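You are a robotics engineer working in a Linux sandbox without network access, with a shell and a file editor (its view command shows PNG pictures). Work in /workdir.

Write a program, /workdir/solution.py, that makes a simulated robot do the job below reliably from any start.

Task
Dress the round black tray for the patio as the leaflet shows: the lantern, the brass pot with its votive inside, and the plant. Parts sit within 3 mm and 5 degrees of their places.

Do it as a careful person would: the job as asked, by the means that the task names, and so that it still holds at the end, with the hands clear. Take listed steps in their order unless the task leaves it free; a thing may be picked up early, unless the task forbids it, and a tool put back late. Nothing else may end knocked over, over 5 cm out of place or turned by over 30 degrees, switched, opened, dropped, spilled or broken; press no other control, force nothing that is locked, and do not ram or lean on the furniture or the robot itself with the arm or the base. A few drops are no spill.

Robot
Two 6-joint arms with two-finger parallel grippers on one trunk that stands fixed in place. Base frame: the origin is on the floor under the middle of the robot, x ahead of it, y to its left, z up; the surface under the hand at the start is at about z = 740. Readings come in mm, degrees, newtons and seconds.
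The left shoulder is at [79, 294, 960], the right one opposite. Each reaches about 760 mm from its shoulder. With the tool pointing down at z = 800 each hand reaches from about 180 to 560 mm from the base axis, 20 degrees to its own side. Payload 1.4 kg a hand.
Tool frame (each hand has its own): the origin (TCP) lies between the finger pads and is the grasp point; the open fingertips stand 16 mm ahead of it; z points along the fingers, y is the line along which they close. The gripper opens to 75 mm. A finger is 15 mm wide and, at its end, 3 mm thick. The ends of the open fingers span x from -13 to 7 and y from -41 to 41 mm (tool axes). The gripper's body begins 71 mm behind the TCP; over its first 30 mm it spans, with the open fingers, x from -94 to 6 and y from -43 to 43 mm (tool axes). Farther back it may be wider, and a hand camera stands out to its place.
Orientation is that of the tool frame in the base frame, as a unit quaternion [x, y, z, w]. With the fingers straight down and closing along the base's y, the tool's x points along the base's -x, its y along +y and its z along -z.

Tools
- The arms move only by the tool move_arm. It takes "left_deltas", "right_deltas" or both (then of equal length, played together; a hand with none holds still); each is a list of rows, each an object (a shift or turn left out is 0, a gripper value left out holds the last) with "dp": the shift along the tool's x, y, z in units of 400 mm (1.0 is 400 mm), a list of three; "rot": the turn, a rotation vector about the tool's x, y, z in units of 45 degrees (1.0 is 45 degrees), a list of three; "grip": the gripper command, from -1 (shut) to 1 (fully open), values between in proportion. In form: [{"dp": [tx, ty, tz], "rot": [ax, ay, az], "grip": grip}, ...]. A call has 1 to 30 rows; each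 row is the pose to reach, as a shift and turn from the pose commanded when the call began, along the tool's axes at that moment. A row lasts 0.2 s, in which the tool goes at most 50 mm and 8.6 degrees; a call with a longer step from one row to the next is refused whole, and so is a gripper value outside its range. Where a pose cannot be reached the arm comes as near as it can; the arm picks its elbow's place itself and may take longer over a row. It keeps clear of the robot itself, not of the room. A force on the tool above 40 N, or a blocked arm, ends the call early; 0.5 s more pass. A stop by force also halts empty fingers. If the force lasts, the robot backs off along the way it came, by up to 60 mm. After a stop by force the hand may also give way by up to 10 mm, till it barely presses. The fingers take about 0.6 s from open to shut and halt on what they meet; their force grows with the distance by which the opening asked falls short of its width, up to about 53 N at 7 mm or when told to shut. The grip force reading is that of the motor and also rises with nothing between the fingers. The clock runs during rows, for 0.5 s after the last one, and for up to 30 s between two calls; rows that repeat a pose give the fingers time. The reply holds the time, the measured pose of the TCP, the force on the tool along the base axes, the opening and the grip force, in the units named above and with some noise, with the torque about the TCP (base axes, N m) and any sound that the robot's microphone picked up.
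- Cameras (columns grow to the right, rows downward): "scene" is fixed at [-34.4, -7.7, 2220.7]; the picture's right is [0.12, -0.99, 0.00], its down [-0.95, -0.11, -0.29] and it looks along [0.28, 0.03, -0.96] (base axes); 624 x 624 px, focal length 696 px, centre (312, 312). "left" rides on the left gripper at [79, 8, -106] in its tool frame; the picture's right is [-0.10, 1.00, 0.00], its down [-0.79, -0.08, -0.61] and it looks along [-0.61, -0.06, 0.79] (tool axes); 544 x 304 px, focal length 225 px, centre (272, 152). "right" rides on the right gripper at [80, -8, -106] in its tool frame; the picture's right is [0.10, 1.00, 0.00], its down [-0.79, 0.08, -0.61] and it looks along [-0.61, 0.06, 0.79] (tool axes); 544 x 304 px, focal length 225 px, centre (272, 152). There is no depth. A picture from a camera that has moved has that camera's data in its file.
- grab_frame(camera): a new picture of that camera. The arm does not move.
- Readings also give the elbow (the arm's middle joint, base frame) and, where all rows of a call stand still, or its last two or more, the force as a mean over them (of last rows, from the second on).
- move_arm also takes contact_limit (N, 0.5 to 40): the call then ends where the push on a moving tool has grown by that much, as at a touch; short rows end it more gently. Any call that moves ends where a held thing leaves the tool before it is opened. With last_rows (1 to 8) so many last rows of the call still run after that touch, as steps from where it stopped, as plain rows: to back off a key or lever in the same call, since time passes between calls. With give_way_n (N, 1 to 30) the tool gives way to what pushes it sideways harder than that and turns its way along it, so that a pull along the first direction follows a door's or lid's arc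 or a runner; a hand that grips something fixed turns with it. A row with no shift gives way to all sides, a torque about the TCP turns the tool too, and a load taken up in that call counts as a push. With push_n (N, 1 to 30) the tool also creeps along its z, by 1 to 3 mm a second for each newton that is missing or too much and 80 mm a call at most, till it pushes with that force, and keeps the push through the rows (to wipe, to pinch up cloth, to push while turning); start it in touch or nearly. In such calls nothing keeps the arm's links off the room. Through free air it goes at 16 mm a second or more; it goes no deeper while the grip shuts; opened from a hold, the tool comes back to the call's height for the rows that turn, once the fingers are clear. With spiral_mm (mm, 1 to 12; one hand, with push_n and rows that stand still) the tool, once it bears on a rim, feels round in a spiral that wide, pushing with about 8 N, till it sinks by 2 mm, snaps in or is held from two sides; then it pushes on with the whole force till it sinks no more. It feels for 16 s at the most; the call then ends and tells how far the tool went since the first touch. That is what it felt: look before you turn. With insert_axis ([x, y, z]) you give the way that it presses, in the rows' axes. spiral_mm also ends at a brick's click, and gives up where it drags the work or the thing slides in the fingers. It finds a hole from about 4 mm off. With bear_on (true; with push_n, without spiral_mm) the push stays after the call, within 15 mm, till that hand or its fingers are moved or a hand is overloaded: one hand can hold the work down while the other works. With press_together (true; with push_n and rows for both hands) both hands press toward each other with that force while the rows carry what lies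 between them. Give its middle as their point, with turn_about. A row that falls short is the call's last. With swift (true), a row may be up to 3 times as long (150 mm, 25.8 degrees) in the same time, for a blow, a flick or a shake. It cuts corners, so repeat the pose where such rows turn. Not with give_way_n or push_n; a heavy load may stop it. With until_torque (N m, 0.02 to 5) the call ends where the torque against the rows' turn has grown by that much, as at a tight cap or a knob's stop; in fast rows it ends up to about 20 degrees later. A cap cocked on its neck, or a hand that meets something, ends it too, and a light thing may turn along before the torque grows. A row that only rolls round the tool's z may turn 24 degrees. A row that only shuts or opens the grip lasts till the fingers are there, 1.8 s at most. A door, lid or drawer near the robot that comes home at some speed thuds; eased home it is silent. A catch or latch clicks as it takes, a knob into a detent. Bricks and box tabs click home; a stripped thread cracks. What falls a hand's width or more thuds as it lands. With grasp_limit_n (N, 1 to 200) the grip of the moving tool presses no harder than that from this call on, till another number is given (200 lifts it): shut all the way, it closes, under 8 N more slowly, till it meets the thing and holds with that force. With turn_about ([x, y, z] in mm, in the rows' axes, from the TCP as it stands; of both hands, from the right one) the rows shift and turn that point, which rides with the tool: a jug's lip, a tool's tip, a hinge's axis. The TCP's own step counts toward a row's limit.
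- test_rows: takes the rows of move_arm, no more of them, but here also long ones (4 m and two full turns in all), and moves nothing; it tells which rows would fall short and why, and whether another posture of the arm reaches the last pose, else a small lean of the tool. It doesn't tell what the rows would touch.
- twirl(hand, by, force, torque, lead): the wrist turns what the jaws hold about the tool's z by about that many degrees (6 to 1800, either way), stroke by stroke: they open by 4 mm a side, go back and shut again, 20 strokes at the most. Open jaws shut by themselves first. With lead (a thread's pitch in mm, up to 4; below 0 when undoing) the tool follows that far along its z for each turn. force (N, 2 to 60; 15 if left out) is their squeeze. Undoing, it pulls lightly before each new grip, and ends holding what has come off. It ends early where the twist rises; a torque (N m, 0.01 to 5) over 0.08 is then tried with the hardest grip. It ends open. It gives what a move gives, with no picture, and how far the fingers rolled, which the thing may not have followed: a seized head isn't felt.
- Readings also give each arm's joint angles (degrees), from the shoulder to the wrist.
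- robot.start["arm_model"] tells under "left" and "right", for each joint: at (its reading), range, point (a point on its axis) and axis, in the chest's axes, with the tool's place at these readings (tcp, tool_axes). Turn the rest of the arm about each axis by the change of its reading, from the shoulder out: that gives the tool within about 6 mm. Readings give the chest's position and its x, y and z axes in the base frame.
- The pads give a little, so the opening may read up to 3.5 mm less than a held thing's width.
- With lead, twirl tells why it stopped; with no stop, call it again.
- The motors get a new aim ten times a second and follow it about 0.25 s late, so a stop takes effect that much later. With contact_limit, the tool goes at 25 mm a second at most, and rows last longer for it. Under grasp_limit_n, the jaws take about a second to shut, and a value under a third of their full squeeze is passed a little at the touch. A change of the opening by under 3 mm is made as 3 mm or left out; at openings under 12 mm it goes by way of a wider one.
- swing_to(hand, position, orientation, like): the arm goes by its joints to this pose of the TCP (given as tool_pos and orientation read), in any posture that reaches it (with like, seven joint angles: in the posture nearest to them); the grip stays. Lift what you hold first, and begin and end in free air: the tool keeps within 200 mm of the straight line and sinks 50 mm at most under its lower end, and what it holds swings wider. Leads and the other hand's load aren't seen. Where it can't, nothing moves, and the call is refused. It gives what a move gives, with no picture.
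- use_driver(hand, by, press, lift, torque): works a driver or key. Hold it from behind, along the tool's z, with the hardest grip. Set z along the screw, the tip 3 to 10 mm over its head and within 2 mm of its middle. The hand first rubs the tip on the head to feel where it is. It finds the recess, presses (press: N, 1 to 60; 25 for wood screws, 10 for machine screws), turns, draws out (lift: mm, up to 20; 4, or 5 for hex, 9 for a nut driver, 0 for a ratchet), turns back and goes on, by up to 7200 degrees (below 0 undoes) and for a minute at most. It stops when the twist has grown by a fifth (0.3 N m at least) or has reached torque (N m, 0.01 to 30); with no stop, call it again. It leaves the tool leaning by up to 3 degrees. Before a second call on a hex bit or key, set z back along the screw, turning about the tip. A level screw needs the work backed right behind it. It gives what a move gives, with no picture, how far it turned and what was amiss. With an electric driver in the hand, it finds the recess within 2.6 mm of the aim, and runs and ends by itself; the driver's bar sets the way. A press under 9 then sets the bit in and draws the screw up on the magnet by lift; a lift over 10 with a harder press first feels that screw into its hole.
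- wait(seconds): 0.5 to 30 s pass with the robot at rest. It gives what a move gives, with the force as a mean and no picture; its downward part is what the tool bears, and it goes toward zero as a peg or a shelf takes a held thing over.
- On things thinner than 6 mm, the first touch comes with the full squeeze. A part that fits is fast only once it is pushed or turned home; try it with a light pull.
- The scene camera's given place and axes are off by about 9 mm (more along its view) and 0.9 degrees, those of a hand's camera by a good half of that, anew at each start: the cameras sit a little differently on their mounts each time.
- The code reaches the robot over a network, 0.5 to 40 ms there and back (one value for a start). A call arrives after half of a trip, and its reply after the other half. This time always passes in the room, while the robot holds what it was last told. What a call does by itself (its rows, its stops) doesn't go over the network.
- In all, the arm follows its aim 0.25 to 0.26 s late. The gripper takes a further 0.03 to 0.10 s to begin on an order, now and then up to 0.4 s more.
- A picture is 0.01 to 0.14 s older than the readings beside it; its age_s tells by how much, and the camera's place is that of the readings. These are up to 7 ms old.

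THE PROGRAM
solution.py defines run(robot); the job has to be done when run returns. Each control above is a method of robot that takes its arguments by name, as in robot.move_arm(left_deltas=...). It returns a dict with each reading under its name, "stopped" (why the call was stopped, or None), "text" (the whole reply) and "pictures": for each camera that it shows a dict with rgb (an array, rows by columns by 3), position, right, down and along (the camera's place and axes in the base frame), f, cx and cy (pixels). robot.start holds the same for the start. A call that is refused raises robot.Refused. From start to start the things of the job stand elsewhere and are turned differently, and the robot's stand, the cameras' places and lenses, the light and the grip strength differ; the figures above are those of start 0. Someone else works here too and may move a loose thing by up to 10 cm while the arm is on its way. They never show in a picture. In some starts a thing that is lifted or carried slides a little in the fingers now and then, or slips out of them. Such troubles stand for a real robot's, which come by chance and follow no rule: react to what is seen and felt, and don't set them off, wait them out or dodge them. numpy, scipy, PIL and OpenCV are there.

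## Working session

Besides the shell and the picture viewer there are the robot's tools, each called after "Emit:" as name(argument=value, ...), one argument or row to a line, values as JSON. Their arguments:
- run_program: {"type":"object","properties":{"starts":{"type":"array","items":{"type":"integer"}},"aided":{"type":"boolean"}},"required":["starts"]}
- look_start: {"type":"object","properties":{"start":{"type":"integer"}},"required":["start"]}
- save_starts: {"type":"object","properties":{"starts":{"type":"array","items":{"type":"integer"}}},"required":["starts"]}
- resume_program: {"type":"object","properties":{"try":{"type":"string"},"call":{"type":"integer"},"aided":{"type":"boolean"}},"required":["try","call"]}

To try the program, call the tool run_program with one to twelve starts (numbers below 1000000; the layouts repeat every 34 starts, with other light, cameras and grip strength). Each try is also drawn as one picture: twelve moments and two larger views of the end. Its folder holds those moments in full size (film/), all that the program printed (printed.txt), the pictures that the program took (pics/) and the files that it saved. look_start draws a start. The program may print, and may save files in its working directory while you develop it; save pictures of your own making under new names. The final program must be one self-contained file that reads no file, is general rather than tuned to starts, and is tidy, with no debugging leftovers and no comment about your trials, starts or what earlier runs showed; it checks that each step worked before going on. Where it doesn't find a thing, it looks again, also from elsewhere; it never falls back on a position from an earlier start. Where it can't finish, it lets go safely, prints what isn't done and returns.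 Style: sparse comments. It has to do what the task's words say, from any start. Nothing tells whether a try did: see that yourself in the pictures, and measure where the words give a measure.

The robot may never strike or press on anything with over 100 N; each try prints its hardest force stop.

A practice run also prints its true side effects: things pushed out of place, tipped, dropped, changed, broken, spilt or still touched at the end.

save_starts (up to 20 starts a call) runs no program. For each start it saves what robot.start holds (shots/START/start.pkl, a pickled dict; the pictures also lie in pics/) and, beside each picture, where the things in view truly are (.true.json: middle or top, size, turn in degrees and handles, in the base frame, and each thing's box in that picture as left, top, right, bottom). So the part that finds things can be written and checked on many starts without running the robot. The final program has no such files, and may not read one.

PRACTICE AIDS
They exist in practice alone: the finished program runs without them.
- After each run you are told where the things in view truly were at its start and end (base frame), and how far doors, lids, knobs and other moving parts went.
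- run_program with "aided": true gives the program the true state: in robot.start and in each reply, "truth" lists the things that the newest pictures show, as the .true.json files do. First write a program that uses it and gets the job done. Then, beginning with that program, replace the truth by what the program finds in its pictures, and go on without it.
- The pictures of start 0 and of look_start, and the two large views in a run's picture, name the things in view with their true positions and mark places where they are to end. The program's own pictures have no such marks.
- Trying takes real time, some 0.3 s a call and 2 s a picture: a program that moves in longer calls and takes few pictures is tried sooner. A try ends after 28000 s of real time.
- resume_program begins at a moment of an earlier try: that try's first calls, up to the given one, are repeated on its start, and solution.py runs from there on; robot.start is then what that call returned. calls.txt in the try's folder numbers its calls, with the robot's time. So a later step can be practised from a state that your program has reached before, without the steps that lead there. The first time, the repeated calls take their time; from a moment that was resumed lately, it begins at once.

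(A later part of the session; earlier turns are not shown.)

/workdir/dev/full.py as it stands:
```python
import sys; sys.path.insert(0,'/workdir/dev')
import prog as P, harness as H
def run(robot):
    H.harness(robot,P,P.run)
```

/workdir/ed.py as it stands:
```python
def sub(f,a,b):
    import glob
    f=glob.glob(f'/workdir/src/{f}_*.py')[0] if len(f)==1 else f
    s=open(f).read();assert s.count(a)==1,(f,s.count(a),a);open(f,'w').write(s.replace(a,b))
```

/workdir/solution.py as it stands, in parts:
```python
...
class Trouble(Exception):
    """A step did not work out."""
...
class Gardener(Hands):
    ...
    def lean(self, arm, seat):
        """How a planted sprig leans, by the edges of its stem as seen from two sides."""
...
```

```bash
cd /workdir && cat src/h_sprigs.py
```

```text
# ---------------------------------------------------------------- sprigs

FINGERTIP = np.array([-4.5, 0, 16])
STEM_TINT = np.float32([-.3, -1, .1])
LEANS = np.array([(x, y, 0) for x, y in itertools.product(np.arange(-4.5, 4.6, .25), repeat=2) if np.hypot(x, y) < 4.4]) * RAD


def tipped(seat, lean):
    """The motion by which a sprig comes to lean in its hole."""
    pivot = seat.spot() + [0, 0, SPRIG_DEPTH / 2]
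    return pose(turn(lean), pivot) @ shift(*-pivot)


class Gardener(Hands):
    """Sprigs are planted with a slanted grip on their leaves, while the other hand watches."""

    def holes(self):
        """The planter's holes as seats, the farthest first."""
        seats = [Seat(self.planter, hole - [0, 0, SPRIG_DEPTH], SPRIG_DEPTH, SPRIG_DEPTH + 22) for hole in HOLES]
        return sorted(seats, key=lambda seat: -seat.spot() @ [2, 1, 0])

    def lookouts(self, arm, tool, mouth):
        """Readings for the other arm to watch a hole from, from two sides if there is room."""
        watcher, now = self.other(arm), arm.q
        probes = mouth + np.array([[0, 0, 2], [0, 0, 14], [0, 0, 30]])
        arm.q = arm.solve(self.aim(arm, tool, mouth + [0, 0, 3]))
        posts = [list(itertools.islice(self.viewpoints(watcher, probes, 175, 48, bearing * RAD, row=70), 4)) for bearing in (60, 200, 135)]
        arm.q = now
        return [some for some in posts if some]

    def plant(self, arm, seat):
        """Sets the held sprig into a hole. It is let go only once it has gone well in, and anew if it is left leaning."""
        sprig, watcher = arm.held, self.other(arm)
        for tool in self.approaches(arm, seat):
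            if posts := self.lookouts(arm, tool, seat.spot() + [0, 0, SPRIG_DEPTH]):
                break
        else:
            raise Trouble('the hole cannot be watched')

        def move(height, aside=0.):
            above = sprig.spot()[Z] - seat.spot()[Z] - SPRIG_DEPTH
            touching = min(height, above) < 2
            if touching and height > max(above, 0):
                arm.glide(shift(z=height + 2 - above) @ arm.tool(), touching=True)
            goal = self.aim(arm, tool, seat.spot() + aside + [0, 0, SPRIG_DEPTH + height])
            dbg('turned', norm(gap(goal, tool)[3:]) / RAD)
            if norm(gap(goal, tool)[3:]) > 14 * RAD:
                raise Trouble('the sprig has turned in the fingers')
            arm.glide(goal, touching=height < 2)
            if touching:
                self.planter.loosen((.2, .2, 0), (0, 0, .2))
            self.check_load(arm, .15, .7 + touching, self.planter, eye=watcher)
            beside, above = seat.miss(sprig)
            return beside, above - SPRIG_DEPTH

        def enters(depth):
            beside, above = move(-depth)
            return beside < 2.5 and above < 4 - depth

        def take_bearings(mm, degrees):
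            self.check_load(arm, mm, degrees, self.planter)
            seen = 0
            for some in posts:
                try:
                    self.go_to_any(watcher, some)
                except Trouble:
                    continue
                self.check_load(arm, 0, 0, self.planter, eye=watcher)
                seat.miss(sprig)  # dbg
                seen += 1
            if not seen:
                raise Trouble('the hole cannot be watched')
            posts.reverse()

        aside = 7 * unit((seat.spot() - self.planter.spot()) * [1, 1, 0])
        self.go(arm, arm.solve(self.aim(arm, tool, seat.spot() + aside + [0, 0, SPRIG_DEPTH + 32])))
        take_bearings(1, 3)
        move(16, aside)
        beside = 0
        for attempt in range(6):
            if attempt > 1 or beside > 5:
                move(24)
                take_bearings(1.5, 4)
            move(10)
            for more in (0, .2, .4, .6):
                beside = move(6)[0]
                if not 1 + more < beside < 5:
                    break
            if beside < 2.2 + .2 * attempt and enters(9) and enters(21):
                break
        else:
            raise Trouble('the sprig does not go into its hole')
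        grasp = self.aim(arm, tool, np.zeros(3))
        self.leave_upright(arm, seat, grasp)
        view = self.look(watcher, self.planter, sprig)
        self.park(watcher)
        if self.leafy(view, sprig):
            self.straighten(arm, sprig, seat, grasp)
        return view

    def straighten(self, arm, sprig, seat, grasp):
        """Sets a planted sprig anew while it leans too far. One that has fallen back toward the hand is nudged further."""
        further = 0
        for allowed in 1.9, 2.1, 2.3, 2.5, 2.5:
            lean = self.lean(arm, seat)
            off_hole = np.cross(lean, [0, 0, 52])[:2]
            off_plan = off_hole + (self.planter.spot() - self.seats['planter'].spot())[:2]
            forward = off_hole @ unit(grasp[:2, 2])
            if norm(off_hole) < 1 or max(norm(off_hole), norm(off_plan)) < (allowed if forward > 0 else 1.8):
                return
            further = np.clip(further + .45 * (.7 - forward), -1, 3)
            dbg('further', further)
            self.take_again(arm, sprig, seat, grasp, lean)
            self.leave_upright(arm, seat, grasp, further)

    def leave_upright(self, arm, seat, grasp, further=0.):
        """A sprig may tip to any side in its hole. So it is let go leaning toward the hand, and then nudged upright."""
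        sprig, ahead, drift = arm.held, unit(grasp[:3, 2] * [1, 1, 0]), np.zeros(3)

        def fork(depth):
            """The tool pose in which the half-shut fingertips are this deep in the leaves of an upright sprig."""
            return pose(grasp[:3, :3], seat.spot() + [0, 0, 108] + (depth + further - 16.5) * ahead) @ shift(*-FINGERTIP)

        with contextlib.suppress(Trouble):
            arm.glide(tipped(seat, 3.3 * RAD * np.cross(ahead, UP)) @ shift(*seat.spot() - [0, 0, .5]) @ grasp, touching=True)
        sprig.hand_to(None)
        dbg('release', 50)
        arm.grip(arm.hold.width + 13)
        arm.hold = None
        self.socket(sprig, seat.spot())
        arm.glide(fork(-14), 4.)
        arm.grip(32)
        self.look(arm, self.planter)
        for depth in -3.5, -1.1, -.2, .3, .5:
            arm.glide(shift(*-drift) @ fork(depth))
            self.look(arm, self.planter)
            off = gap(arm.tool() @ shift(*FINGERTIP), fork(depth) @ shift(*FINGERTIP))[:3]
            dbg('nudge', depth, off @ np.c_[ahead, np.cross(UP, ahead), UP] + [depth, 0, 0])
            if depth + off @ ahead > -.4:
                break
            drift += .6 * np.clip(off, -2.5, 2.5)
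        arm.send([arm.command] * 3, 44)  # half-shut fingers would drag the leaves back with them
        arm.glide(arm.tool() @ shift(z=-25), 4.)

    def lean(self, arm, seat):
        """How a planted sprig leans, by the edges of its stem as seen from two sides."""
        q = arm.solve(shift(*seat.spot()) @ AROUND @ slanted(89, 45) @ shift(z=-48))
        free = within(q, 2 * RAD) & (self.clearance(arm, np.nan_to_num(q), 50) > 8)
        cost = np.where(free, self.strain(q) + norm(q - arm.q, axis=1), np.inf)
        first, apart = grid(np.arange(len(q)), np.arange(4, 9))
        pairs = np.c_[first, (first + apart) % len(q)]
        pair = pairs[np.argmin(cost[pairs].sum(1) - apart)]
        if not free[pair].all():
            raise Trouble('the stem cannot be seen from two sides')
        contrast = 0
        for goal in q[pair]:
            self.go(arm, goal)
            view = self.look(arm, self.planter)
            stems = carry(tipped(seat, LEANS), seat.spot() + np.outer(np.arange(46, 57), UP))
            flanks = np.outer([2.9, -2.9, 4.1, -4.1], unit(np.cross(UP, view.camera[:3, 3] - seat.spot())))
            uv = pixels(carry(inverse(view.camera), stems[:, :, None] + flanks))
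            contrast += sample(view.lab @ STEM_TINT, uv, cv2.INTER_CUBIC).mean(1) @ [1, 1, -1, -1]
        dbg('lean', np.average(LEANS, 0, np.maximum(contrast, .01) ** 8)[[1, 0]] * [52, -52], 'contrast', contrast.max(), 'pair', pair)
        return np.average(LEANS, 0, np.maximum(contrast, .01) ** 8)

    def take_again(self, arm, sprig, seat, grasp, lean):
        """Grips a planted sprig just as it leans, so that it does not lever the planter aside."""
        def goal(back):
            return tipped(seat, lean) @ shift(*seat.spot()) @ grasp @ shift(z=-back)

        self.go(arm, arm.solve(goal(40)), 50)
        arm.hold = HOLDS['sprig']
        for back in 12, 0:
            self.look(arm, self.planter)
            arm.glide(goal(back), 3.)
        arm.grip(0, arm.hold.newtons)
        dbg('regrip', arm.width)
        if not arm.grips():
            raise Trouble('the sprig is not in the fingers')
        sprig.hand_to(arm)

    def shows_planted(self, sprig, views):
        """Whether a sprig shows in its hole: in these pictures, or else in closer ones."""
        if any(self.leafy(view, sprig) for view in views):
            return True
        self.park(self.left)
        for slant in 5, 25, 40:
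            self.view_from(self.right, sprig.spot() + [0, 0, LEAVES], 210, slant, through=self.sprigs)
            if self.leafy(self.look(self.right, self.planter), sprig):
                return True
        return False
```

```bash
cd /workdir && cat t201.py && cat t198.py && cat t157.py && cat build.py && diff <(cat tmp/solution_057.py) solution.py && echo same
```

```text
import t198
t198.show({
652:dict(tray=(351,7),base=(421,55),sleeve=(421,55),llid=(422,55),pot=(275,42),plid=(274,42),planter=(359,-78,0),s=[(385,-53),(336,-102),(335,-55),(383,-102)]),
653:dict(tray=(406,144),base=(476,192),sleeve=(476,191),llid=(475,192),pot=(330,179),plid=(329,180),planter=(414,60,-90),s=[(389,35),(436,32),(436,81),(390,84)]),
654:dict(tray=(347,86),base=(417,133),sleeve=(417,133),llid=(416,133),pot=(270,122),plid=(270,122),planter=(355,-1,-92),s=[(381,23),(332,24),(377,-28),(331,-24)]),
655:dict(tray=(418,32),base=(488,80),candle=(487,80),sleeve=(489,80),llid=(488,79),pot=(341,68),plid=(341,68),planter=(425,-55,-91),s=[(401,-79),(450,-30),(403,-29),(449,-79)]),
656:dict(tray=(464,-11),base=(534,37),candle=(534,37),sleeve=(533,38),llid=(534,37),pot=(386,25),plid=(387,24),planter=(472,-97,-90),s=[(448,-121),(449,-71),(498,-71),(498,-120)]),
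657:dict(tray=(359,-61),base=(429,-13),sleeve=(429,-13),llid=(429,-13),pot=(282,-26),plid=(282,-27),planter=(366,-146,-89),s=[(392,-123),(342,-171),(391,-170),(342,-122)]),
658:dict(tray=(439,155),base=(509,203),sleeve=(509,204),llid=(510,203),pot=(361,191),plid=(360,191),planter=(448,70,-90),s=[(423,95),(471,46),(472,95),(422,46)]),
659:dict(tray=(389,90),base=(458,139),sleeve=(457,138),llid=(458,139),pot=(312,127),plid=(311,127),planter=(396,5,-90),s=[(372,-19),(421,-18),(373,31),(421,31)]),
660:dict(tray=(414,1),base=(484,50),candle=(484,50),sleeve=(484,49),llid=(484,50),pot=(336,37),plid=(336,37),planter=(422,-84,-90),s=[(447,-59),(447,-108),(398,-108),(398,-59)]),
661:dict(tray=(367,38),base=(438,86),candle=(437,86),sleeve=(437,87),llid=(437,87),pot=(290,73),plid=(290,74),planter=(374,-47,-90),s=[(398,-71),(350,-22),(398,-22),(351,-71)]),
})
import numpy as np,sys
P=dict(planter=(7.7,-84.7),pot=(-76.7,35.8),plid=(-76.7,35.8),base=(69.9,48.3),candle=(69.9,48.3),sleeve=(69.9,48.3),llid=(69.9,48.3))
def show(D):
  for n,d in D.items():
    t=np.array(d['tray'],float)
    out=[f"{k} {np.linalg.norm(np.array(d[k][:2])-t-P[k]):.1f}" for k in P if k in d]
    c=np.array(d['planter'][:2],float); a=np.radians((d['planter'][2]+45)%90-45)
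    R=np.array([[np.cos(a),-np.sin(a)],[np.sin(a),np.cos(a)]])
    H=np.array([(x,y) for x in(-24.5,24.5) for y in(-24.5,24.5)])
    own=[np.linalg.norm(c+H@R.T-s,axis=1).min() for s in d['s']]
    ab=[np.linalg.norm(t+P['planter']+H-s,axis=1).min() for s in d['s']]
    print(n,*out,'| sprigs vs planter',np.round(own,1),'vs tray',np.round(ab,1))
if __name__=='__main__': show({
473:dict(tray=(395,145),base=(463,193),sleeve=(463,193),llid=(463,194),pot=(318,182),plid=(317,181),planter=(402,61,-90),s=[(427,86),(426,36),(379,87),(378,37)]),
479:dict(tray=(431,102),base=(501,151),sleeve=(502,151),llid=(501,151),pot=(355,139),plid=(354,138),planter=(439,17,90),s=[(415,-7),(415,42),(465,-6),(464,42)]),
481:dict(tray=(433,90),base=(503,139),sleeve=(502,140),llid=(502,139),pot=(357,127),plid=(356,126),planter=(442,5,-90),s=[(418,-20),(418,30),(467,-19),(467,30)]),
467:dict(tray=(324,-47),base=(395,2),candle=(394,1),sleeve=(394,2),llid=(395,3),pot=(248,-10),plid=(248,-10),planter=(333,-133,-90),s=[(359,-107),(309,-108),(309,-157),(360,-156)]),
482:dict(tray=(351,7),base=(422,55),sleeve=(421,56),llid=(422,54),pot=(275,42),plid=(274,41),planter=(359,-77,0),s=[(384,-102),(335,-52),(335,-100),(384,-53)]),
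490:dict(tray=(414,1),base=(484,49),sleeve=(485,49),llid=(483,49),pot=(336,37),plid=(336,36),planter=(422,-84,-90),s=[(446,-59),(447,-108),(398,-108),(399,-60)]),
486:dict(tray=(464,-11),base=(534,37),candle=(534,37),sleeve=(535,37),llid=(535,38),pot=(387,24),plid=(387,24),planter=(472,-95,-90),s=[(448,-120),(449,-70),(497,-70),(496,-119)]),
480:dict(tray=(474,-41),base=(544,7),sleeve=(544,7),llid=(544,6),pot=(398,-7),plid=(397,-7),planter=(481,-126,-90),s=[(505,-150),(506,-102),(456,-150),(454,-101)]),
492:dict(tray=(445,45),base=(515,93),sleeve=(514,94),llid=(514,94),pot=(367,81),plid=(367,81),planter=(453,-39,-90),s=[(478,-63),(478,-14),(429,-63),(430,-13)]),
471:dict(tray=(324,-9),base=(394,39),sleeve=(395,39),llid=(394,40),pot=(248,26),plid=(248,25),planter=(332,-94,-90),s=[(309,-69),(358,-69),(358,-118),(306,-118)]),
})
# hidden parts: last pictures that show the votive in the pot and the candle in the lantern.  run start:trayx,trayy ...
import sys,glob,json,numpy as np,cv2
from PIL import Image,ImageDraw
run=sys.argv[1];items=[a.split(':') for a in sys.argv[2:]];S=150
sheet=Image.new('RGB',(S*len(items),S*4))
def proj(j,p):
    d=np.array(p)-j['position'];z=d@j['along']
    return np.array([j['cx']+j['f']*(d@j['right'])/z,j['cy']+j['f']*(d@j['down'])/z]),z,-d[2]/np.linalg.norm(d)
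for col,(n,xy) in enumerate(items):
    t=np.array(xy.split(','),float);best={'v':[],'c':[]}
    for f in sorted(glob.glob(f'runs/{run}_start{n}/pics/*.json'),key=lambda f:int(f.split('/')[-1].split('_')[0])):
        if 'scene' in f: continue
        j=json.load(open(f));im=None
        for k,p,R in (('v',[*(t+(-76.7,35.8)),790],45),('c',[*(t+(69.9,48.3)),825],60)):
            u,z,up=proj(j,p)
            if not(60<z<480 and 15<u[0]<529 and 15<u[1]<289): continue
            if im is None: im=Image.open(f[:-4]+'png').convert('RGB')
            r=j['f']*R*1.4/z;c=im.crop((*(u-r).astype(int),*(u+r).astype(int))).resize((S,S),Image.LANCZOS)
            h=cv2.cvtColor(np.array(c),cv2.COLOR_RGB2HSV)[35:-35,35:-35].astype(int)
            m=((h[...,0]<9)|(h[...,0]>165))&(h[...,1]>40)&(h[...,1]<150)&(h[...,2]>50) if k=='v' else (h[...,0]>14)&(h[...,0]<30)&(h[...,1]>45)&(h[...,1]<115)&(h[...,2]>90)
            best[k].append((int(f.split('/')[-1].split('_')[0]),m.mean(),up,c))
    v=[x for x in best['v'] if x[1]>.03 and x[2]>.6]
    last=v[-1][0] if v else 9999
    c=[x for x in best['c'] if x[0]<=last+40 and x[1]>.08]
    cs=sorted(c,key=lambda x:-x[1])[:1]+[x for x in c if x[2]>.8][-1:]
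    for row,x in [*enumerate([v[len(v)//2],v[-1]] if v else []),*enumerate(cs,2)]:
        ImageDraw.Draw(x[3]).text((2,2),f'{n} {x[0]}',fill=(255,255,0));sheet.paste(x[3],(col*S,row*S))
sheet.save('tmp/sheet.png')
import ast,glob,re,sys
def source(): return ''.join(open(f).read() for f in sorted(glob.glob('/workdir/src/*.py')))
def dev():
    s=source();open('/workdir/dev/prog.py','w').write(s+'\n\n'+open('/workdir/dev/hooks.py').read())
def clean():
    s=source();lines=s.split('\n');drop=set();put={}
    def isdbg(n): return isinstance(n,ast.Expr) and isinstance(n.value,ast.Call) and getattr(n.value.func,'id','').startswith('dbg') or lines[n.lineno-1].endswith('# dbg')
    for node in ast.walk(ast.parse(s)):
        for field in ('body','orelse','finalbody'):
            body=getattr(node,field,None)
            if isinstance(body,list) and body:
                bad=[n for n in body if isdbg(n)]
                for n in bad: drop|=set(range(n.lineno-1,n.end_lineno))
                if len(bad)==len(body): put[body[0].lineno-1]=' '*body[0].col_offset+'continue'
                if isinstance(node,ast.ExceptHandler) and node.name and not any(isinstance(x,ast.Name) and x.id==node.name for n in body if n not in bad for x in ast.walk(n)):
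                    put[node.lineno-1]=lines[node.lineno-1].replace(' as '+node.name,'')
    out='\n'.join(put.get(k,l) for k,l in enumerate(lines) if k not in drop or k in put)
    assert 'dbg' not in out,[l for l in out.split('\n') if 'dbg' in l]
    compile(out,'solution.py','exec')
    return out
if __name__=='__main__':
    dev();open('/workdir/dev/final.py','w').write(clean())
    if 'final' in sys.argv: open('/workdir/solution.py','w').write(clean())
    if 'dev' in sys.argv: open('/workdir/solution.py','w').write(open('/workdir/dev/full.py').read())
same
```

```bash
cd /workdir && cat src/i_job.py
```

```text
# ---------------------------------------------------------------- the job

FLOOR = 5.
PLAN = (7.7, -84.7), (-76.7, 35.8), (69.9, 48.3)  # the leaflet's plant, pot and lantern, from the tray's middle
SWEEP = (660, 110, 30), (630, 380, 25), (440, 440, 5), (430, 240, 5), (270, 360, 0)
SPRIG_SWEEP = (340, -380, 38), (200, -490, 20), (120, -270, 15), (-20, -400, 5), (-90, -520, 0)
SEARCH_ORDER = 'leaflet', 'planter', 'sleeve', 'pot', 'lantern base', 'lantern lid', 'pot lid', 'candle', 'votive', 'block'


class Job(Gardener):
    """The leaflet's steps, each checked and tried again if it went wrong."""

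    def __init__(self, robot):
        super().__init__(robot)
        tray, pot, base, sleeve = (self.parts[name] for name in ('tray', 'pot', 'lantern base', 'sleeve'))
        self.redos_left = 4
        right, front, back = (Seat(tray, (x, y, FLOOR)) for x, y in PLAN)
        self.seats = {'planter': right, 'pot': front, 'lantern base': back,
                      'votive': Seat(pot, (0, 0, 5), 7.5, 57, front), 'candle': Seat(base, (0, 0, 7), 20.5, 0, back),
                      'sleeve': Seat(base, (0, 0, 7), 8.5, 90, back),
                      'pot lid': Seat(pot, (0, 0, 54.7), 7, 0, front), 'lantern lid': Seat(sleeve, (0, 0, 142.7), 7, 0, back)}

    def survey(self, arm, spots, distance=400, lowest=None, bearing=None, through=None):
        """Pictures of spots of the table, leaving out those that the camera cannot get to."""
        views = []
        for x, y, slant in spots:
            try:
                self.view_from(arm, np.array([x, y, TABLE]), distance, slant, row=78, bearing=bearing,
                               lowest=lowest or (940 if x < 500 else 990), through=through or self.known())
                views.append(self.look(arm))
            except Trouble as trouble:
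                dbg('skipped view', x, y, trouble)
        return views

    def sweep(self, arm, jitter=0.):
        """Pictures of an arm's side of the table."""
        self.park(self.other(arm))
        spots = np.array(SWEEP) * [1, arm.side, 1] + [0, 40, 0]
        return self.survey(arm, spots + self.random.normal(size=spots.shape) * [jitter, jitter, 0], 400 - jitter)

    def calibrate(self, arm):
        """Looks at the tray from several sides."""
        self.park(self.other(arm))
        views = []
        for slant, twist in (20, 0), (10, 55), (28, -50), (5, -20), (35, 20), (15, 80):
            spot = np.array([400, 45 + 40 * arm.side, TABLE]) if self.tray.T is None else self.tray.spot()
            self.view_from(arm, spot, 370, slant, twist=twist * arm.side * RAD, row=95, lowest=975, through=self.known())
            views.append(self.look(arm, *[self.tray] * (self.tray.T is not None)))
            if self.tray.T is None:
                self.find(self.tray, views[-1:])
            if sum(self.sighted(view, self.tray) for view in views) == 3:
                self.learn_wood(views)
                return views
        self.tray.T = None
        raise Trouble('the tray was not found')

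    def explore(self):
        views = []
        for arm in self.arms:
            views += self.calibrate(arm)[:1] + self.sweep(arm)
        for more in (True, True, False):
            for name in SEARCH_ORDER:
                if self.parts[name].T is None:
                    self.find(self.parts[name], views)
            if all(part.T is not None for part in self.parts.values()) or not more:
                break
            views = self.sweep(self.right, 40) + self.sweep(self.left, 40)
        if self.leaflet.T is None:
            raise Trouble('the leaflet was not found')
        self.square_up(views)
        self.spot_sprigs()

    def loose_sprigs(self):
        return [sprig for sprig in self.sprigs if sprig not in self.placed]

    def spot_sprigs(self):
        """Finds the loose sprigs anew, also behind the leaflet and, after setbacks, on the tray."""
        arm, jitter = self.right, 12 * min(self.setbacks, 4)
        for either in self.arms:
            self.rise(either)
        self.park(self.left)
        views = []
        for spot, slant, distance, bearing in ((100, -200), 50, 300, -100), ((70, -230), 35, 260, -135):
            x, y = (self.leaflet.T @ [*spot, 0, 1])[:2] + self.random.normal(size=2) * jitter / 2
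            views += self.survey(arm, [(x, y, slant)], distance + 20, 900, bearing * RAD)
        spots = np.array(SPRIG_SWEEP + ((0, -60, 15), (-60, -200, 10)) * (self.setbacks > 1), float)
        spots[:, :2] += self.tray.spot()[:2] + self.random.normal(size=(len(spots), 2)) * jitter
        views += self.survey(arm, spots, 335, 920)
        if self.block.T is None or self.block.missed > 1:
            self.find(self.block, views)
        self.find_sprigs(views, self.loose_sprigs())

    def nearest_arm(self, spot):
        return min(self.arms, key=lambda arm: norm((arm.shoulder - spot) * [0, 1, 0] + [0, 30, 0]))

    def rise(self, arm):
        """Lifts a hand straight up, above all that may stand where it is not expected."""
        height = TABLE + 200 - arm.tool()[Z, 3]
        if height > 0:
            self.go(arm, self.raised(arm, arm.q, height))

    def end_views(self, thing):
        """Pictures of a lying part from above and from both its ends, which tell its top from its bottom."""
        x, y, _ = thing.middle()
        arm, heading = self.nearest_arm(thing.spot()), np.arctan2(thing.T[Y, Z], thing.T[X, Z])
        self.park(self.other(arm))
        return [view for slant, end in ((45, 0), (45, np.pi), (10, 0))
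                for view in self.survey(arm, [(x, y, slant)], 170 + thing.shape.height, TABLE + 60, heading + end, [thing, self.tray])]

    def search(self, thing):
        """Looks for a lost part: around where it last was, then over the whole table."""
        last, thing.T = None if thing.T is None else thing.spot(), None
        seat = self.seats.get(thing.name)

        def spotted(views, near=None):
            if seat and seat.depth and seat.host in self.placed and self.find(thing, views, seat.spot()[Z] + 2, seat.spot(), 30, lean=3):
                return True
            levels = (TABLE, near), (TABLE + FLOOR, self.tray.spot())
            if any(self.find(thing, views, *level) for level in levels):
                return True
            for z, around in levels if thing.shape.on_side is not None else ():
                if self.find(thing, views, z, around, lying=True):
                    middle = thing.middle()
                    return self.find(thing, self.end_views(thing) + views[-2:], z, middle, lying=True)
            return len(views) > 4 and self.find(thing, views, TABLE + 9, near, lean=8)

        for arm in self.arms:
            self.rise(arm)
        if last is not None:
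            arm, views = self.nearest_arm(last), []
            self.park(self.other(arm))
            for dx, dy in (0, 0), (70, 70), (-70, -70), (70, -70), (-70, 70):
                views += self.survey(arm, [(last[X] + dx, last[Y] + dy, 5)], 330, 940)
                if len(views) > 1 and spotted(views, last):
                    return
        views = []
        for arm in self.arms:
            views += self.sweep(arm, 30) + self.survey(arm, [(*self.tray.spot()[:2], 10)])
        if not spotted(views):
            raise Trouble(f'the {thing.name} was not found')

    def inspect(self, thing, distance=210, times=None):
        """Looks at a thing from close by, and finds a part again if it has gone."""
        is_sprig = thing in self.sprigs
        wanted = times or 1 + is_sprig
        for slant in 15, 32, 5, 40, 22:
            if thing.T is None or thing.missed > 1:
                if is_sprig:
                    break
                self.search(thing)
            spot = thing.middle() + UP * thing.shape.height / 2 * thing.T[Z, Z] * (not is_sprig)
            arm = self.nearest_arm(spot)
            self.park(self.other(arm))
            self.view_from(arm, spot, distance, slant, through=[thing, *self.sprigs])
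            missed = thing.missed
            if self.sighted(self.look(arm, thing), thing):
                thing.missed, wanted = 0, wanted - 1
            else:
                thing.missed = max(thing.missed, missed + 1)
            if not wanted:
                return
        raise Trouble(f'the {thing.name} cannot be made out')

    def put_aside(self, thing, avoid):
        self.inspect(thing)
        _, arm, grasp = self.choose(thing, None, self.arms)
        if not arm:
            raise Trouble(f'the {thing.name} is out of reach')
        self.take(arm, thing, HOLDS[thing.name], grasp)
        self.put_down(arm, avoid)

    def stand_up(self, thing):
        """Sets a part that has fallen over upright, after turning it on the table if need be."""
        for _ in range(3):
            if thing.tilt() < 45 * RAD:
                return
            (_, hold, grasp), arm = min(((self.rearrangement(arm, thing), arm) for arm in self.arms), key=lambda option: option[0][0])
            dbg('stand up', thing.name, arm.name, _, hold and np.arccos(-grasp[2, 2]) / RAD)
            if not hold:
                self.make_room(thing, lambda: any(self.rearrangement(arm, thing)[1] for arm in self.arms))
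            else:
                self.take(arm, thing, hold, grasp)
                self.put_down(arm)
            self.inspect(thing)
        raise Trouble(f'the {thing.name} lies on its side')

    def make_room(self, thing, works):
        """Moves a neighbour without which taking a thing works, or else the thing itself, to a free place."""
        loose = [other for other in self.known() if other.name in self.seats and other not in self.placed]
        for other in sorted(loose, key=lambda other: norm(other.spot() - thing.spot()) or np.inf):
            if other is not thing:
                T, other.T = other.T, None
                helps, other.T = norm(T[:3, 3] - thing.spot()) < 300 and works(), T
            if (other is thing or helps) and self.choose(other, None, self.arms)[1]:
                return self.put_aside(other, thing)
        raise Trouble(f'the {thing.name} is out of reach')

    def sits(self, arm, thing, seat):
        """Whether a part that has been let go shows in its place."""
        self.rest(thing, seat.host, seat.spot, 1. if seat.depth else 100.)
        views = [self.look(arm, seat.host, thing)]
        for slant in (0, 20):
            self.view_from(arm, thing.spot() + [0, 0, thing.shape.height], 300 - 50 * bool(seat.depth), slant, row=85, through=self.known())
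            views.append(self.look(arm, seat.host, thing))
            if self.sighted(views[-1], thing):
                break
        seat.miss(thing)  # dbg
        off = thing.spot() - seat.target()
        twist = wrap(np.arctan2(thing.T[Y, X], thing.T[X, X]), np.pi / 2) if thing is self.planter else 0
        return (any(self.sighted(view, thing) for view in views) and norm(off[:2]) < (1.6 if seat.depth else 1.2) + .2 * self.setbacks
                and abs(off[Z]) < 2.5 and max(thing.tilt(), abs(twist)) < 2.5 * RAD)

    def fit_part(self, name):
        thing, seat = self.parts[name], self.seats[name]
        if seat.host.missed and not self.covered(seat.host):
            self.inspect(seat.host, 210 + seat.host.shape.radius)
        self.inspect(thing)
        self.stand_up(thing)
        if not self.choose(thing, seat, self.arms)[1]:
            self.make_room(thing, lambda: self.choose(thing, seat, self.arms)[1])
            self.inspect(thing)
        _, arm, grasp = self.choose(thing, seat, self.arms)
        if not arm:
            raise Trouble(f'the {name} is out of reach')
        self.take(arm, thing, HOLDS[name], grasp)
        try:
            self.lower(arm, seat)
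        finally:
            self.park(self.other(arm))
        self.let_go(arm)
        if not self.sits(arm, thing, seat):
            raise Trouble(f'the {name} is not in its place')
        self.placed[thing] = seat
        dbg('placed', name, [(other.name, round(norm((other.spot() - seat.root.spot())[:2]), 1)) for other in self.stack(seat)])

    def strayed(self, thing, limit=2.8):
        """Whether a part that has been placed is no longer where the plan has it."""
        if thing.T is None:
            return True
        off = thing.spot() - self.placed[thing].root.spot()
        return thing not in self.sprigs and (norm(off[:2]) > limit or thing.tilt() > 4 * RAD)

    def undo_strays(self):
        """Frees the first part that has strayed of what stands over it, so that it is set anew."""
        planted = len(self.loose_sprigs()) < len(self.sprigs)
        for lowest, seat in self.placed.items():
            if lowest in self.sprigs or lowest is self.planter and planted or not self.redos_left:
                continue
            if lowest.missed > 2 and not self.covered(lowest):
                self.persist(self.inspect, lowest, 260)
            if self.strayed(lowest, 2.3 if self.redos_left > 2 else 2.8):
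                dbg('UNSTACK', lowest.name)
                self.redos_left -= 1
                stack = self.stack(seat)
                for thing in stack[:stack.index(lowest):-1]:
                    del self.placed[thing]
                    self.persist(self.put_aside, thing, lowest)
                del self.placed[lowest]
                return

    def ready_sprig(self, arm, seat):
        """A sprig that lies well for planting. If none does, one is laid out anew.

        Those that stand in the block come last: pulling at them may jolt others off it.
        """
        for turns_left in (2, 1, 0):
            if any(sprig.T is None or sprig.missed for sprig in self.loose_sprigs()):
                self.spot_sprigs()
            loose = [sprig for sprig in self.loose_sprigs() if sprig.T is not None]
            if not loose:
                raise Trouble('no more sprigs were found')
            for sprig in filter(seat.holds, loose):
                return sprig
            loose = [sprig for sprig in loose if sprig.tilt() > 8 * RAD or self.setbacks > 3] or loose
            cost, sprig = min(((self.choose(sprig, seat, [arm])[0], sprig) for sprig in loose), key=lambda option: option[0])
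            if cost < 15 - 4 * turns_left + self.setbacks or not turns_left:
                break
            better, other = min(((self.rearrangement(arm, sprig)[0], sprig) for sprig in loose), key=lambda option: option[0])
            if not np.isfinite(better) or better > cost + 4:
                break
            self.inspect(other)
            _, hold, grasp = self.rearrangement(arm, other)
            dbg('rearrange', better, hold and hold.width, hold is ASKEW)
            if hold:
                self.take(arm, other, hold, grasp)
                self.lay_down(arm)
                self.inspect(other, times=1)
        return sprig

    def fit_sprig(self, seat):
        arm, views = self.right, []
        sprig = self.ready_sprig(arm, seat)
        if not seat.holds(sprig):
            self.inspect(sprig)
            grasp = self.choose(sprig, seat, [arm])[2]
            if grasp is None:
                raise Trouble('no sprig is within reach')
            self.take(arm, sprig, HOLDS['sprig'], grasp)
            views.append(self.plant(arm, seat))
        if not (self.shows_planted(sprig, views) and seat.holds(sprig)):
            sprig.missed = 1
            raise Trouble('a sprig is not in its hole')
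        self.socket(sprig, seat.spot())
        self.placed[sprig] = seat
        dbg('placed sprig')

    def free_hands(self):
        """Puts down what the hands hold and draws them back."""
        for arm, gently in itertools.product(self.arms, (True, True, False)):
            try:
                if arm.held and arm.grips() and gently:
                    self.put_down(arm)
                elif arm.hold:
                    if arm.held and arm.grips():
                        self.sink(arm)
                    if arm.held:
                        arm.held.missed = 1
                    self.let_go(arm)
            except Trouble as trouble:
                dbg('TROUBLE in recovery', trouble)

    def persist(self, step, *arguments):
        """Tries a step until it has worked. Parts that have gone from their places are found first."""
        for self.setbacks in range(8):
            try:
                for part in self.vanished():
                    self.inspect(part)
                return step(*arguments)
            except (Trouble, ValueError) as trouble:
                dbg('TROUBLE', repr(trouble), trace=not isinstance(trouble, Trouble))
                last = trouble
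                self.free_hands()
        raise last

    def fit_parts(self):
        while to_do := [name for name in self.seats if self.parts[name] not in self.placed]:
            self.persist(self.fit_part, to_do[0])
            self.undo_strays()

    def fit_sprigs(self):
        for sprig in self.loose_sprigs():
            sprig.missed = 1
        for seat in self.holes():
            if all(norm(seat.spot() - taken.spot()) > 20 for taken in self.placed.values()):
                self.persist(self.fit_sprig, seat)

    def review(self):
        """Looks over the finished tray. A sprig that does not show no longer counts as placed."""
        views = []
        for arm in self.arms:
            self.park(self.other(arm))
            self.view_from(arm, self.tray.spot() + [0, 0, 90], 300, 10, row=95, through=self.known())
            views.append(self.look(arm, self.tray, self.parts['lantern lid'], self.parts['pot lid']))
        for sprig in self.sprigs:
            if sprig in self.placed and not self.shows_planted(sprig, views):
                del self.placed[sprig]
        dbg('review', [(thing.name, round(float(norm((thing.spot() - seat.root.spot())[:2])), 1), thing.missed) for thing, seat in self.placed.items()])

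    def left_over(self):
        things = [self.parts[name] for name in self.seats] + self.sprigs
        return [thing.name for thing in things if thing not in self.placed or self.strayed(thing)]

    def dress(self):
        self.persist(self.explore)
        for last_round in False, True:
            self.fit_parts()
            self.fit_sprigs()
            self.persist(self.review)
            if last_round or not self.left_over():
                return
            self.undo_strays()

    def finish(self):
        for arm in self.arms:
            try:
                self.park(arm)
            except Trouble as trouble:
                print(f'Not parked: {trouble}.')
        missing = self.left_over()
        print(f'Not in place: {", ".join(missing)}.' if missing else 'The tray is dressed.')


def run(robot):
    job = Job(robot)
    try:
        job.dress()
    except Exception as trouble:
        dbg('TROUBLE, the last', repr(trouble), trace=True)
        print(f'Stopped: {trouble}.')
        job.free_hands()
    job.finish()
```

```bash
cd /workdir && python t157.py 058 652:351,7 653:406,144 654:347,86 655:418,32 656:464,-11 657:359,-61 658:439,155 659:389,90 660:414,1 661:367,38 && echo ok
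```

```text
ok
```

View /workdir/tmp/sheet.png

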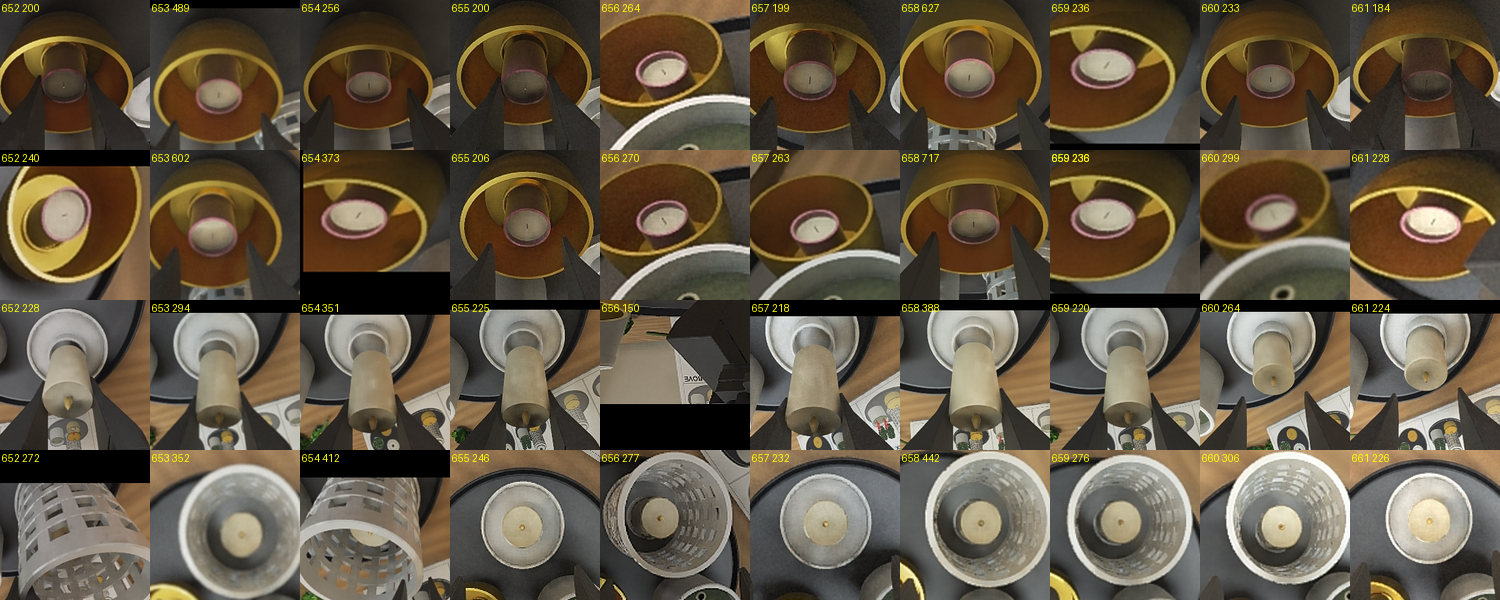

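```bash
cd /workdir && cat t202.py; echo ------; cat t203.py; echo -----; grep -hE "^lean|^further| lean |further|release|regrip" runs/059_start653/printed.txt | head -40
```

```text
# sequences of (lean along, lean across, last nudge along/across/up) per sprig
import sys,glob,re,pickle,numpy as np
sys.path.insert(0,'dev');import prog as P
from prog import *
for d in sorted(glob.glob('runs/053*')+glob.glob('runs/055*')+glob.glob('runs/056*')):
    txt=open(d+'/log.txt').read();snaps=pickle.load(open(d+'/snaps.pkl','rb'));log=pickle.load(open(d+'/truth.pkl','rb'))
    line=''
    for m in re.finditer(r'\[(\d+)\] (?:lean \[([^\]]*)\]|placed sprig)',txt):
        if m[2] is None: line+=' | ';continue
        c=int(m[1]);v=np.array(m[2].split(),float)
        n=list(re.finditer(r'\[(\d+)\] nudge (\S+) \[([^\]]*)\]',txt[:m.start()]))[-1]
        job=pickle.loads(snaps[max(k for k in snaps if k<=int(n[1]))])[0];T=job.right.tool();a=unit(T[:2,2]);B=np.array([a,[-a[1],a[0]]])
        seat=min(job.holes(),key=lambda s:norm((s.spot()-T[:3,3])[:2]-20*a));hole=(seat.spot()-job.planter.spot())[:2]
        tr=log[c][2]['truth'];pl=[x for x in tr if x['name']=='round planter'];t='?'
        if pl:
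            s=[np.r_[np.array(x['centre'][:2])-pl[0]['centre'][:2]-hole,x['tilt']] for x in tr if 'boxwood' in x['name']]
            s=[x for x in s if norm(x[:2])<8]
            if s: t='t%d'%s[0][2]
        nn=np.array(n[3].split(),float)
        line+=' (%.1f,%.1f %s n%.1f,%.1f)'%(*(B@v),t,nn[0],nn[1])
    print(d[5:8],d[-3:],line)
------
# truth of the sprig through each nudge that ended in a backward lean
import sys,glob,re,pickle,numpy as np
sys.path.insert(0,'dev');import prog as P
from prog import *
for d in sorted(glob.glob('runs/053*')+glob.glob('runs/055*')+glob.glob('runs/056*')):
    txt=open(d+'/log.txt').read();snaps=pickle.load(open(d+'/snaps.pkl','rb'));log=pickle.load(open(d+'/truth.pkl','rb'))
    for m in re.finditer(r'\[(\d+)\] lean \[([^\]]*)\]',txt):
        c=int(m[1]);v=np.array(m[2].split(),float)
        r=int(list(re.finditer(r'\[(\d+)\] release',txt[:m.start()]))[-1][1])
        ns={int(n[1]):np.array(n[3].split(),float) for n in re.finditer(r'\[(\d+)\] nudge (\S+) \[([^\]]*)\]',txt[:m.start()]) if int(n[1])>r}
        job=pickle.loads(snaps[max(k for k in snaps if k<=max(ns))])[0];T=job.right.tool();a=unit(T[:2,2]);B=np.array([a,[-a[1],a[0]]])
        if (B@v)[0]>-1.4: continue
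        seat=min(job.holes(),key=lambda s:norm((s.spot()-T[:3,3])[:2]-20*a));hole=(seat.spot()-job.planter.spot())[:2]
        line=f'{d[5:8]} {d[-3:]} hole {np.round(hole)} pitch {np.degrees(np.arccos(-T[2,2])):.0f} az {np.degrees(np.arctan2(a[1],a[0])):.0f}:'
        for k in range(r-3,c+1):
            tr=log[k][2]['truth']
            if not tr or log[k][0]!='grab_frame': continue
            pl=[x for x in tr if x['name']=='round planter']
            if pl:
                s=[np.r_[B@(np.array(x['centre'][:2])-pl[0]['centre'][:2]-hole),x['tilt'],x['centre'][2]] for x in tr if 'boxwood' in x['name']]
                s=[x for x in s if norm(x[:2])<8]
                if s: line+=' [%s %.1f,%.1f t%d z%d]'%('n%.1f'%ns[k][0] if k in ns else k-r,*s[0])
        print(line)
-----
```

```bash
cd /workdir && sed -e "s/glob.glob('runs\/053\*')+glob.glob('runs\/055\*')+glob.glob('runs\/056\*')/glob.glob('runs\/059*')+glob.glob('runs\/056*')/" t202.py > t204.py && timeout 120 python t204.py
```

```text
056 500  (0.1,-0.4 t1 n0.2,-0.5) |  (1.5,-0.7 t2 n-0.1,0.8) |  (0.8,0.5 t0 n0.9,0.3) |  (0.6,-0.8 t0 n-0.4,-0.4) | 
056 501  (1.0,0.3 t0 n-0.1,0.3) |  (1.5,-0.7 t2 n0.3,-1.6) |  (0.3,0.6 t1 n-0.1,0.6) |  (1.5,-0.3 t1 n0.1,0.9) | 
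056 503  |  (0.7,0.5 t1 n1.3,0.2) |  (1.3,-0.0 t0 n-0.3,0.2) | 
056 506  (-0.1,0.8 t1 n0.9,-0.6) |  (1.4,0.3 t0 n0.0,-0.1) |  (1.9,0.4 t1 n1.1,1.2) (1.0,0.2 t0 n-0.0,-0.8) |  (-0.6,-0.3 t1 n1.7,0.0) | 
056 509  (0.9,-0.2 t0 n1.4,1.0) |  (1.6,-0.2 t3 n0.6,1.8) |  (2.2,0.7 t1 n1.4,2.4) (2.4,-0.1 t1 n0.2,-0.2) (-1.1,1.1 t1 n-0.0,-1.5) |  (0.6,-0.3 t0 n-0.6,0.3) | 
056 514  (-2.5,-1.0 t3 n1.9,0.2) (0.0,-1.9 t1 n0.8,1.1) (0.3,0.3 t1 n-0.2,0.6) |  (0.1,2.8 t3 n-0.3,1.1) (1.7,-0.6 t2 n-0.2,1.4) |  (0.2,-1.4 t0 n0.2,-0.4) (0.9,-0.4 t0 n1.0,-0.1) |  (1.4,-0.5 t1 n1.1,-1.8) | 
056 519  (-2.7,-0.4 t3 n0.4,-0.7) (-0.1,0.2 t1 n-0.1,-0.1) |  (1.6,0.0 t2 n0.2,-0.9) |  (-1.8,0.8 t3 n-0.1,0.3) (0.1,0.1 t1 n0.9,0.4) |  (-0.8,-2.5 t2 n0.4,0.5) (-0.4,-0.7 t0 n1.3,-0.2) | 
056 521  (-1.6,1.5 t2 n0.6,-0.3) (-2.7,-1.1 t3 n0.9,0.4) (-2.0,1.0 t2 n-0.1,-0.5) |  (1.7,-0.2 t1 n-0.3,-1.1) (1.0,-0.1 t0 n0.0,1.8) |  (1.1,-0.2 t0 n1.0,0.2) |  (0.0,0.5 t1 n1.3,-0.8) | 
056 526  (-1.1,2.1 t3 n0.8,-0.4) (1.1,0.6 t1 n1.9,0.8) |  (0.4,0.3 t0 n-0.4,-0.6) |  (1.5,0.7 t1 n0.4,0.6) |  (0.2,0.0 t0 n1.7,-0.7) | 
056 529  (0.5,0.6 t1 n0.6,0.1) |  (0.6,0.3 t0 n0.2,0.5) |  (0.3,-0.5 t0 n0.1,0.4) |  (-0.8,1.0 t1 n-0.2,-1.1) (0.8,-0.2 t2 n2.0,-0.8) | 
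059 490  (1.9,0.0 t2 n2.7,-0.5) (1.0,0.6 t1 n0.7,0.2) |  (1.8,0.1 t1 n0.7,-1.8) |  (0.2,-0.9 t0 n-0.1,0.0) |  (0.9,-0.0 t1 n1.1,-0.3) | 
059 492  (-0.1,-1.0 t1 n0.2,0.1) |  (-0.0,0.4 t1 n0.4,-0.0) |  (-0.2,-0.7 t1 n0.1,0.7) |  (0.7,-0.6 t0 n1.0,0.6) | 
059 503  |  (0.6,0.7 t0 n0.3,-0.6) |  (1.4,-0.3 t1 n-0.3,-1.4) | 
059 514  (0.8,-0.1 t0 n0.7,0.2) |  (0.1,1.6 t0 n0.3,0.4) |  (1.8,0.2 t1 n0.1,0.9) |  (0.4,-0.7 t1 n-0.3,-0.5) | 
059 521  (1.4,0.3 t1 n2.6,0.6) |  (1.1,0.9 t1 n-0.4,0.9) |  (1.5,0.0 t0 n-0.0,-0.1) |  (-1.4,-1.7 t2 n0.1,-0.5) (1.1,-0.2 t0 n0.1,-0.9) | 
059 653  (-0.9,1.3 t2 n0.2,1.1) |  (1.2,0.3 t0 n0.2,-1.5) |  (1.8,0.4 t2 n2.5,1.7) |  (0.6,-0.6 t0 n0.4,0.2) | 
059 654  (1.4,-0.3 t0 n0.2,1.6) |  (2.1,-0.9 t2 n0.5,0.5) (1.3,-0.5 t0 n-0.2,-1.5) |  (0.1,-2.2 t2 n-0.1,1.0) (1.5,0.3 t1 n-0.1,0.8) |  (1.7,-0.1 t2 n2.4,-1.0) | 
059 655  (0.1,0.2 t1 n0.2,0.5) |  (1.0,2.0 t2 n0.3,1.4) (1.7,0.1 t1 n1.1,-0.8) |  (1.0,-0.4 t0 n-0.0,0.2) |  (1.4,-0.5 t1 n-0.2,0.7) | 
```

```bash
cd /workdir && python - <<'E'
from ed import sub
sub('h',"< (allowed if forward > 0 else 1.8):","< allowed - .5 * (forward < 0):")
sub('h',"""            lean = self.lean(arm, seat)
            off_hole""","""            lean = self.lean(arm, seat)
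            if lean is None:
                return
            off_hole""")
sub('h',"""            raise Trouble('the stem cannot be seen from two sides')
""","""            return None
""")
sub('h','''by the edges of its stem as seen from two sides."""''','''by the edges of its stem as seen from two sides, if there is room for that."""''')
E
python build.py final && cp solution.py tmp/solution_060.py && cp -r src tmp/src_060 && grep -nE "placed|TROUBLE|turned|release|lean|rearrange|further" runs/059_start503/log.txt | sed -n 1,90p | cut -c1-150
```

```text
242:[76] placed planter [('planter', np.float64(0.4))]
327:[118] placed pot [('pot', np.float64(0.3))]
392:[151] placed lantern base [('lantern base', np.float64(0.6))]
485:[195] placed votive [('pot', np.float64(1.9)), ('votive', np.float64(1.8))]
542:[223] placed candle [('lantern base', np.float64(0.7)), ('candle', np.float64(0.5))]
610:[258] placed sleeve [('lantern base', np.float64(1.0)), ('candle', np.float64(0.7)), ('sleeve', np.float64(0.4))]
682:[294] placed pot lid [('pot', np.float64(0.9)), ('votive', np.float64(1.9)), ('pot lid', np.float64(0.4))]
784:[342] placed lantern lid [('lantern base', np.float64(0.6)), ('candle', np.float64(0.6)), ('sleeve', np.float64(0.2)), ('lantern lid', np.float64(
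870:[390] turned 2.96
875:[392] turned 3.05
880:[394] turned 2.97
885:[396] turned 2.74
890:[398] turned 3.45
895:[400] turned 3.01
900:[402] turned 3.02
905:[404] turned 2.63
911:[407] release 50
928:[419] TROUBLE Trouble('the right arm was stopped')
936:[423] placed sprig
985:[450] turned 0.64
990:[452] turned 0.71
995:[454] turned 1.11
1000:[456] turned 0.88
1005:[458] turned 1.08
1010:[460] turned 0.97
1015:[462] turned 0.97
1021:[465] release 50
1051:[484] lean [-0.31  0.88] contrast 10.8 pair [35  7]
1053:[484] placed sprig
1066:[488] rearrange 2.52 7 False
1148:[536] turned 0.12
1153:[538] turned 0.16
1158:[540] turned 0.39
1163:[542] turned 0.3
1168:[544] turned 0.3
1174:[547] release 50
1208:[568] lean [1.36 0.4 ] contrast 10.01 pair [35  7]
1210:[568] placed sprig
1271:[596] turned 2.07
1276:[598] turned 1.67
1281:[600] turned 1.59
1286:[602] turned 1.55
1292:[605] turned 1.55
1297:[607] turned 1.06
1302:[609] turned 1.87
1308:[612] turned 6.05
1330:[621] turned 7.01
1335:[623] turned 7.09
1340:[625] turned 7.13
1345:[627] turned 6.88
1350:[629] turned 6.88
1356:[632] release 50
1375:[645] TROUBLE Trouble('the stem cannot be seen from two sides')
1387:[649] rearrange 5.95 37 False
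1411:[662] TROUBLE Trouble('the right arm was stopped')
1452:[687] rearrange 4.94 37 False
1493:[711] rearrange 4.01 37 False
1524:[732] TROUBLE Trouble('the sprig cannot be made out')
1574:[759] rearrange 6.27 7 False
1579:[761] TROUBLE Trouble('the sprig is not where it was')
1621:[786] TROUBLE Trouble('the sprig cannot be made out')
1663:[809] rearrange 14.61 37 False
1681:[820] TROUBLE Trouble('the sprig is not in the fingers')
1694:[826] rearrange 17.67 37 False
1712:[837] TROUBLE Trouble('the sprig is not in the fingers')
1725:[843] rearrange 18.08 37 True
1743:[855] TROUBLE Trouble('the sprig is not in the fingers')
1745:[857] TROUBLE, the last Trouble('the sprig is not in the fingers') Error Traceback (most recent call last):
```

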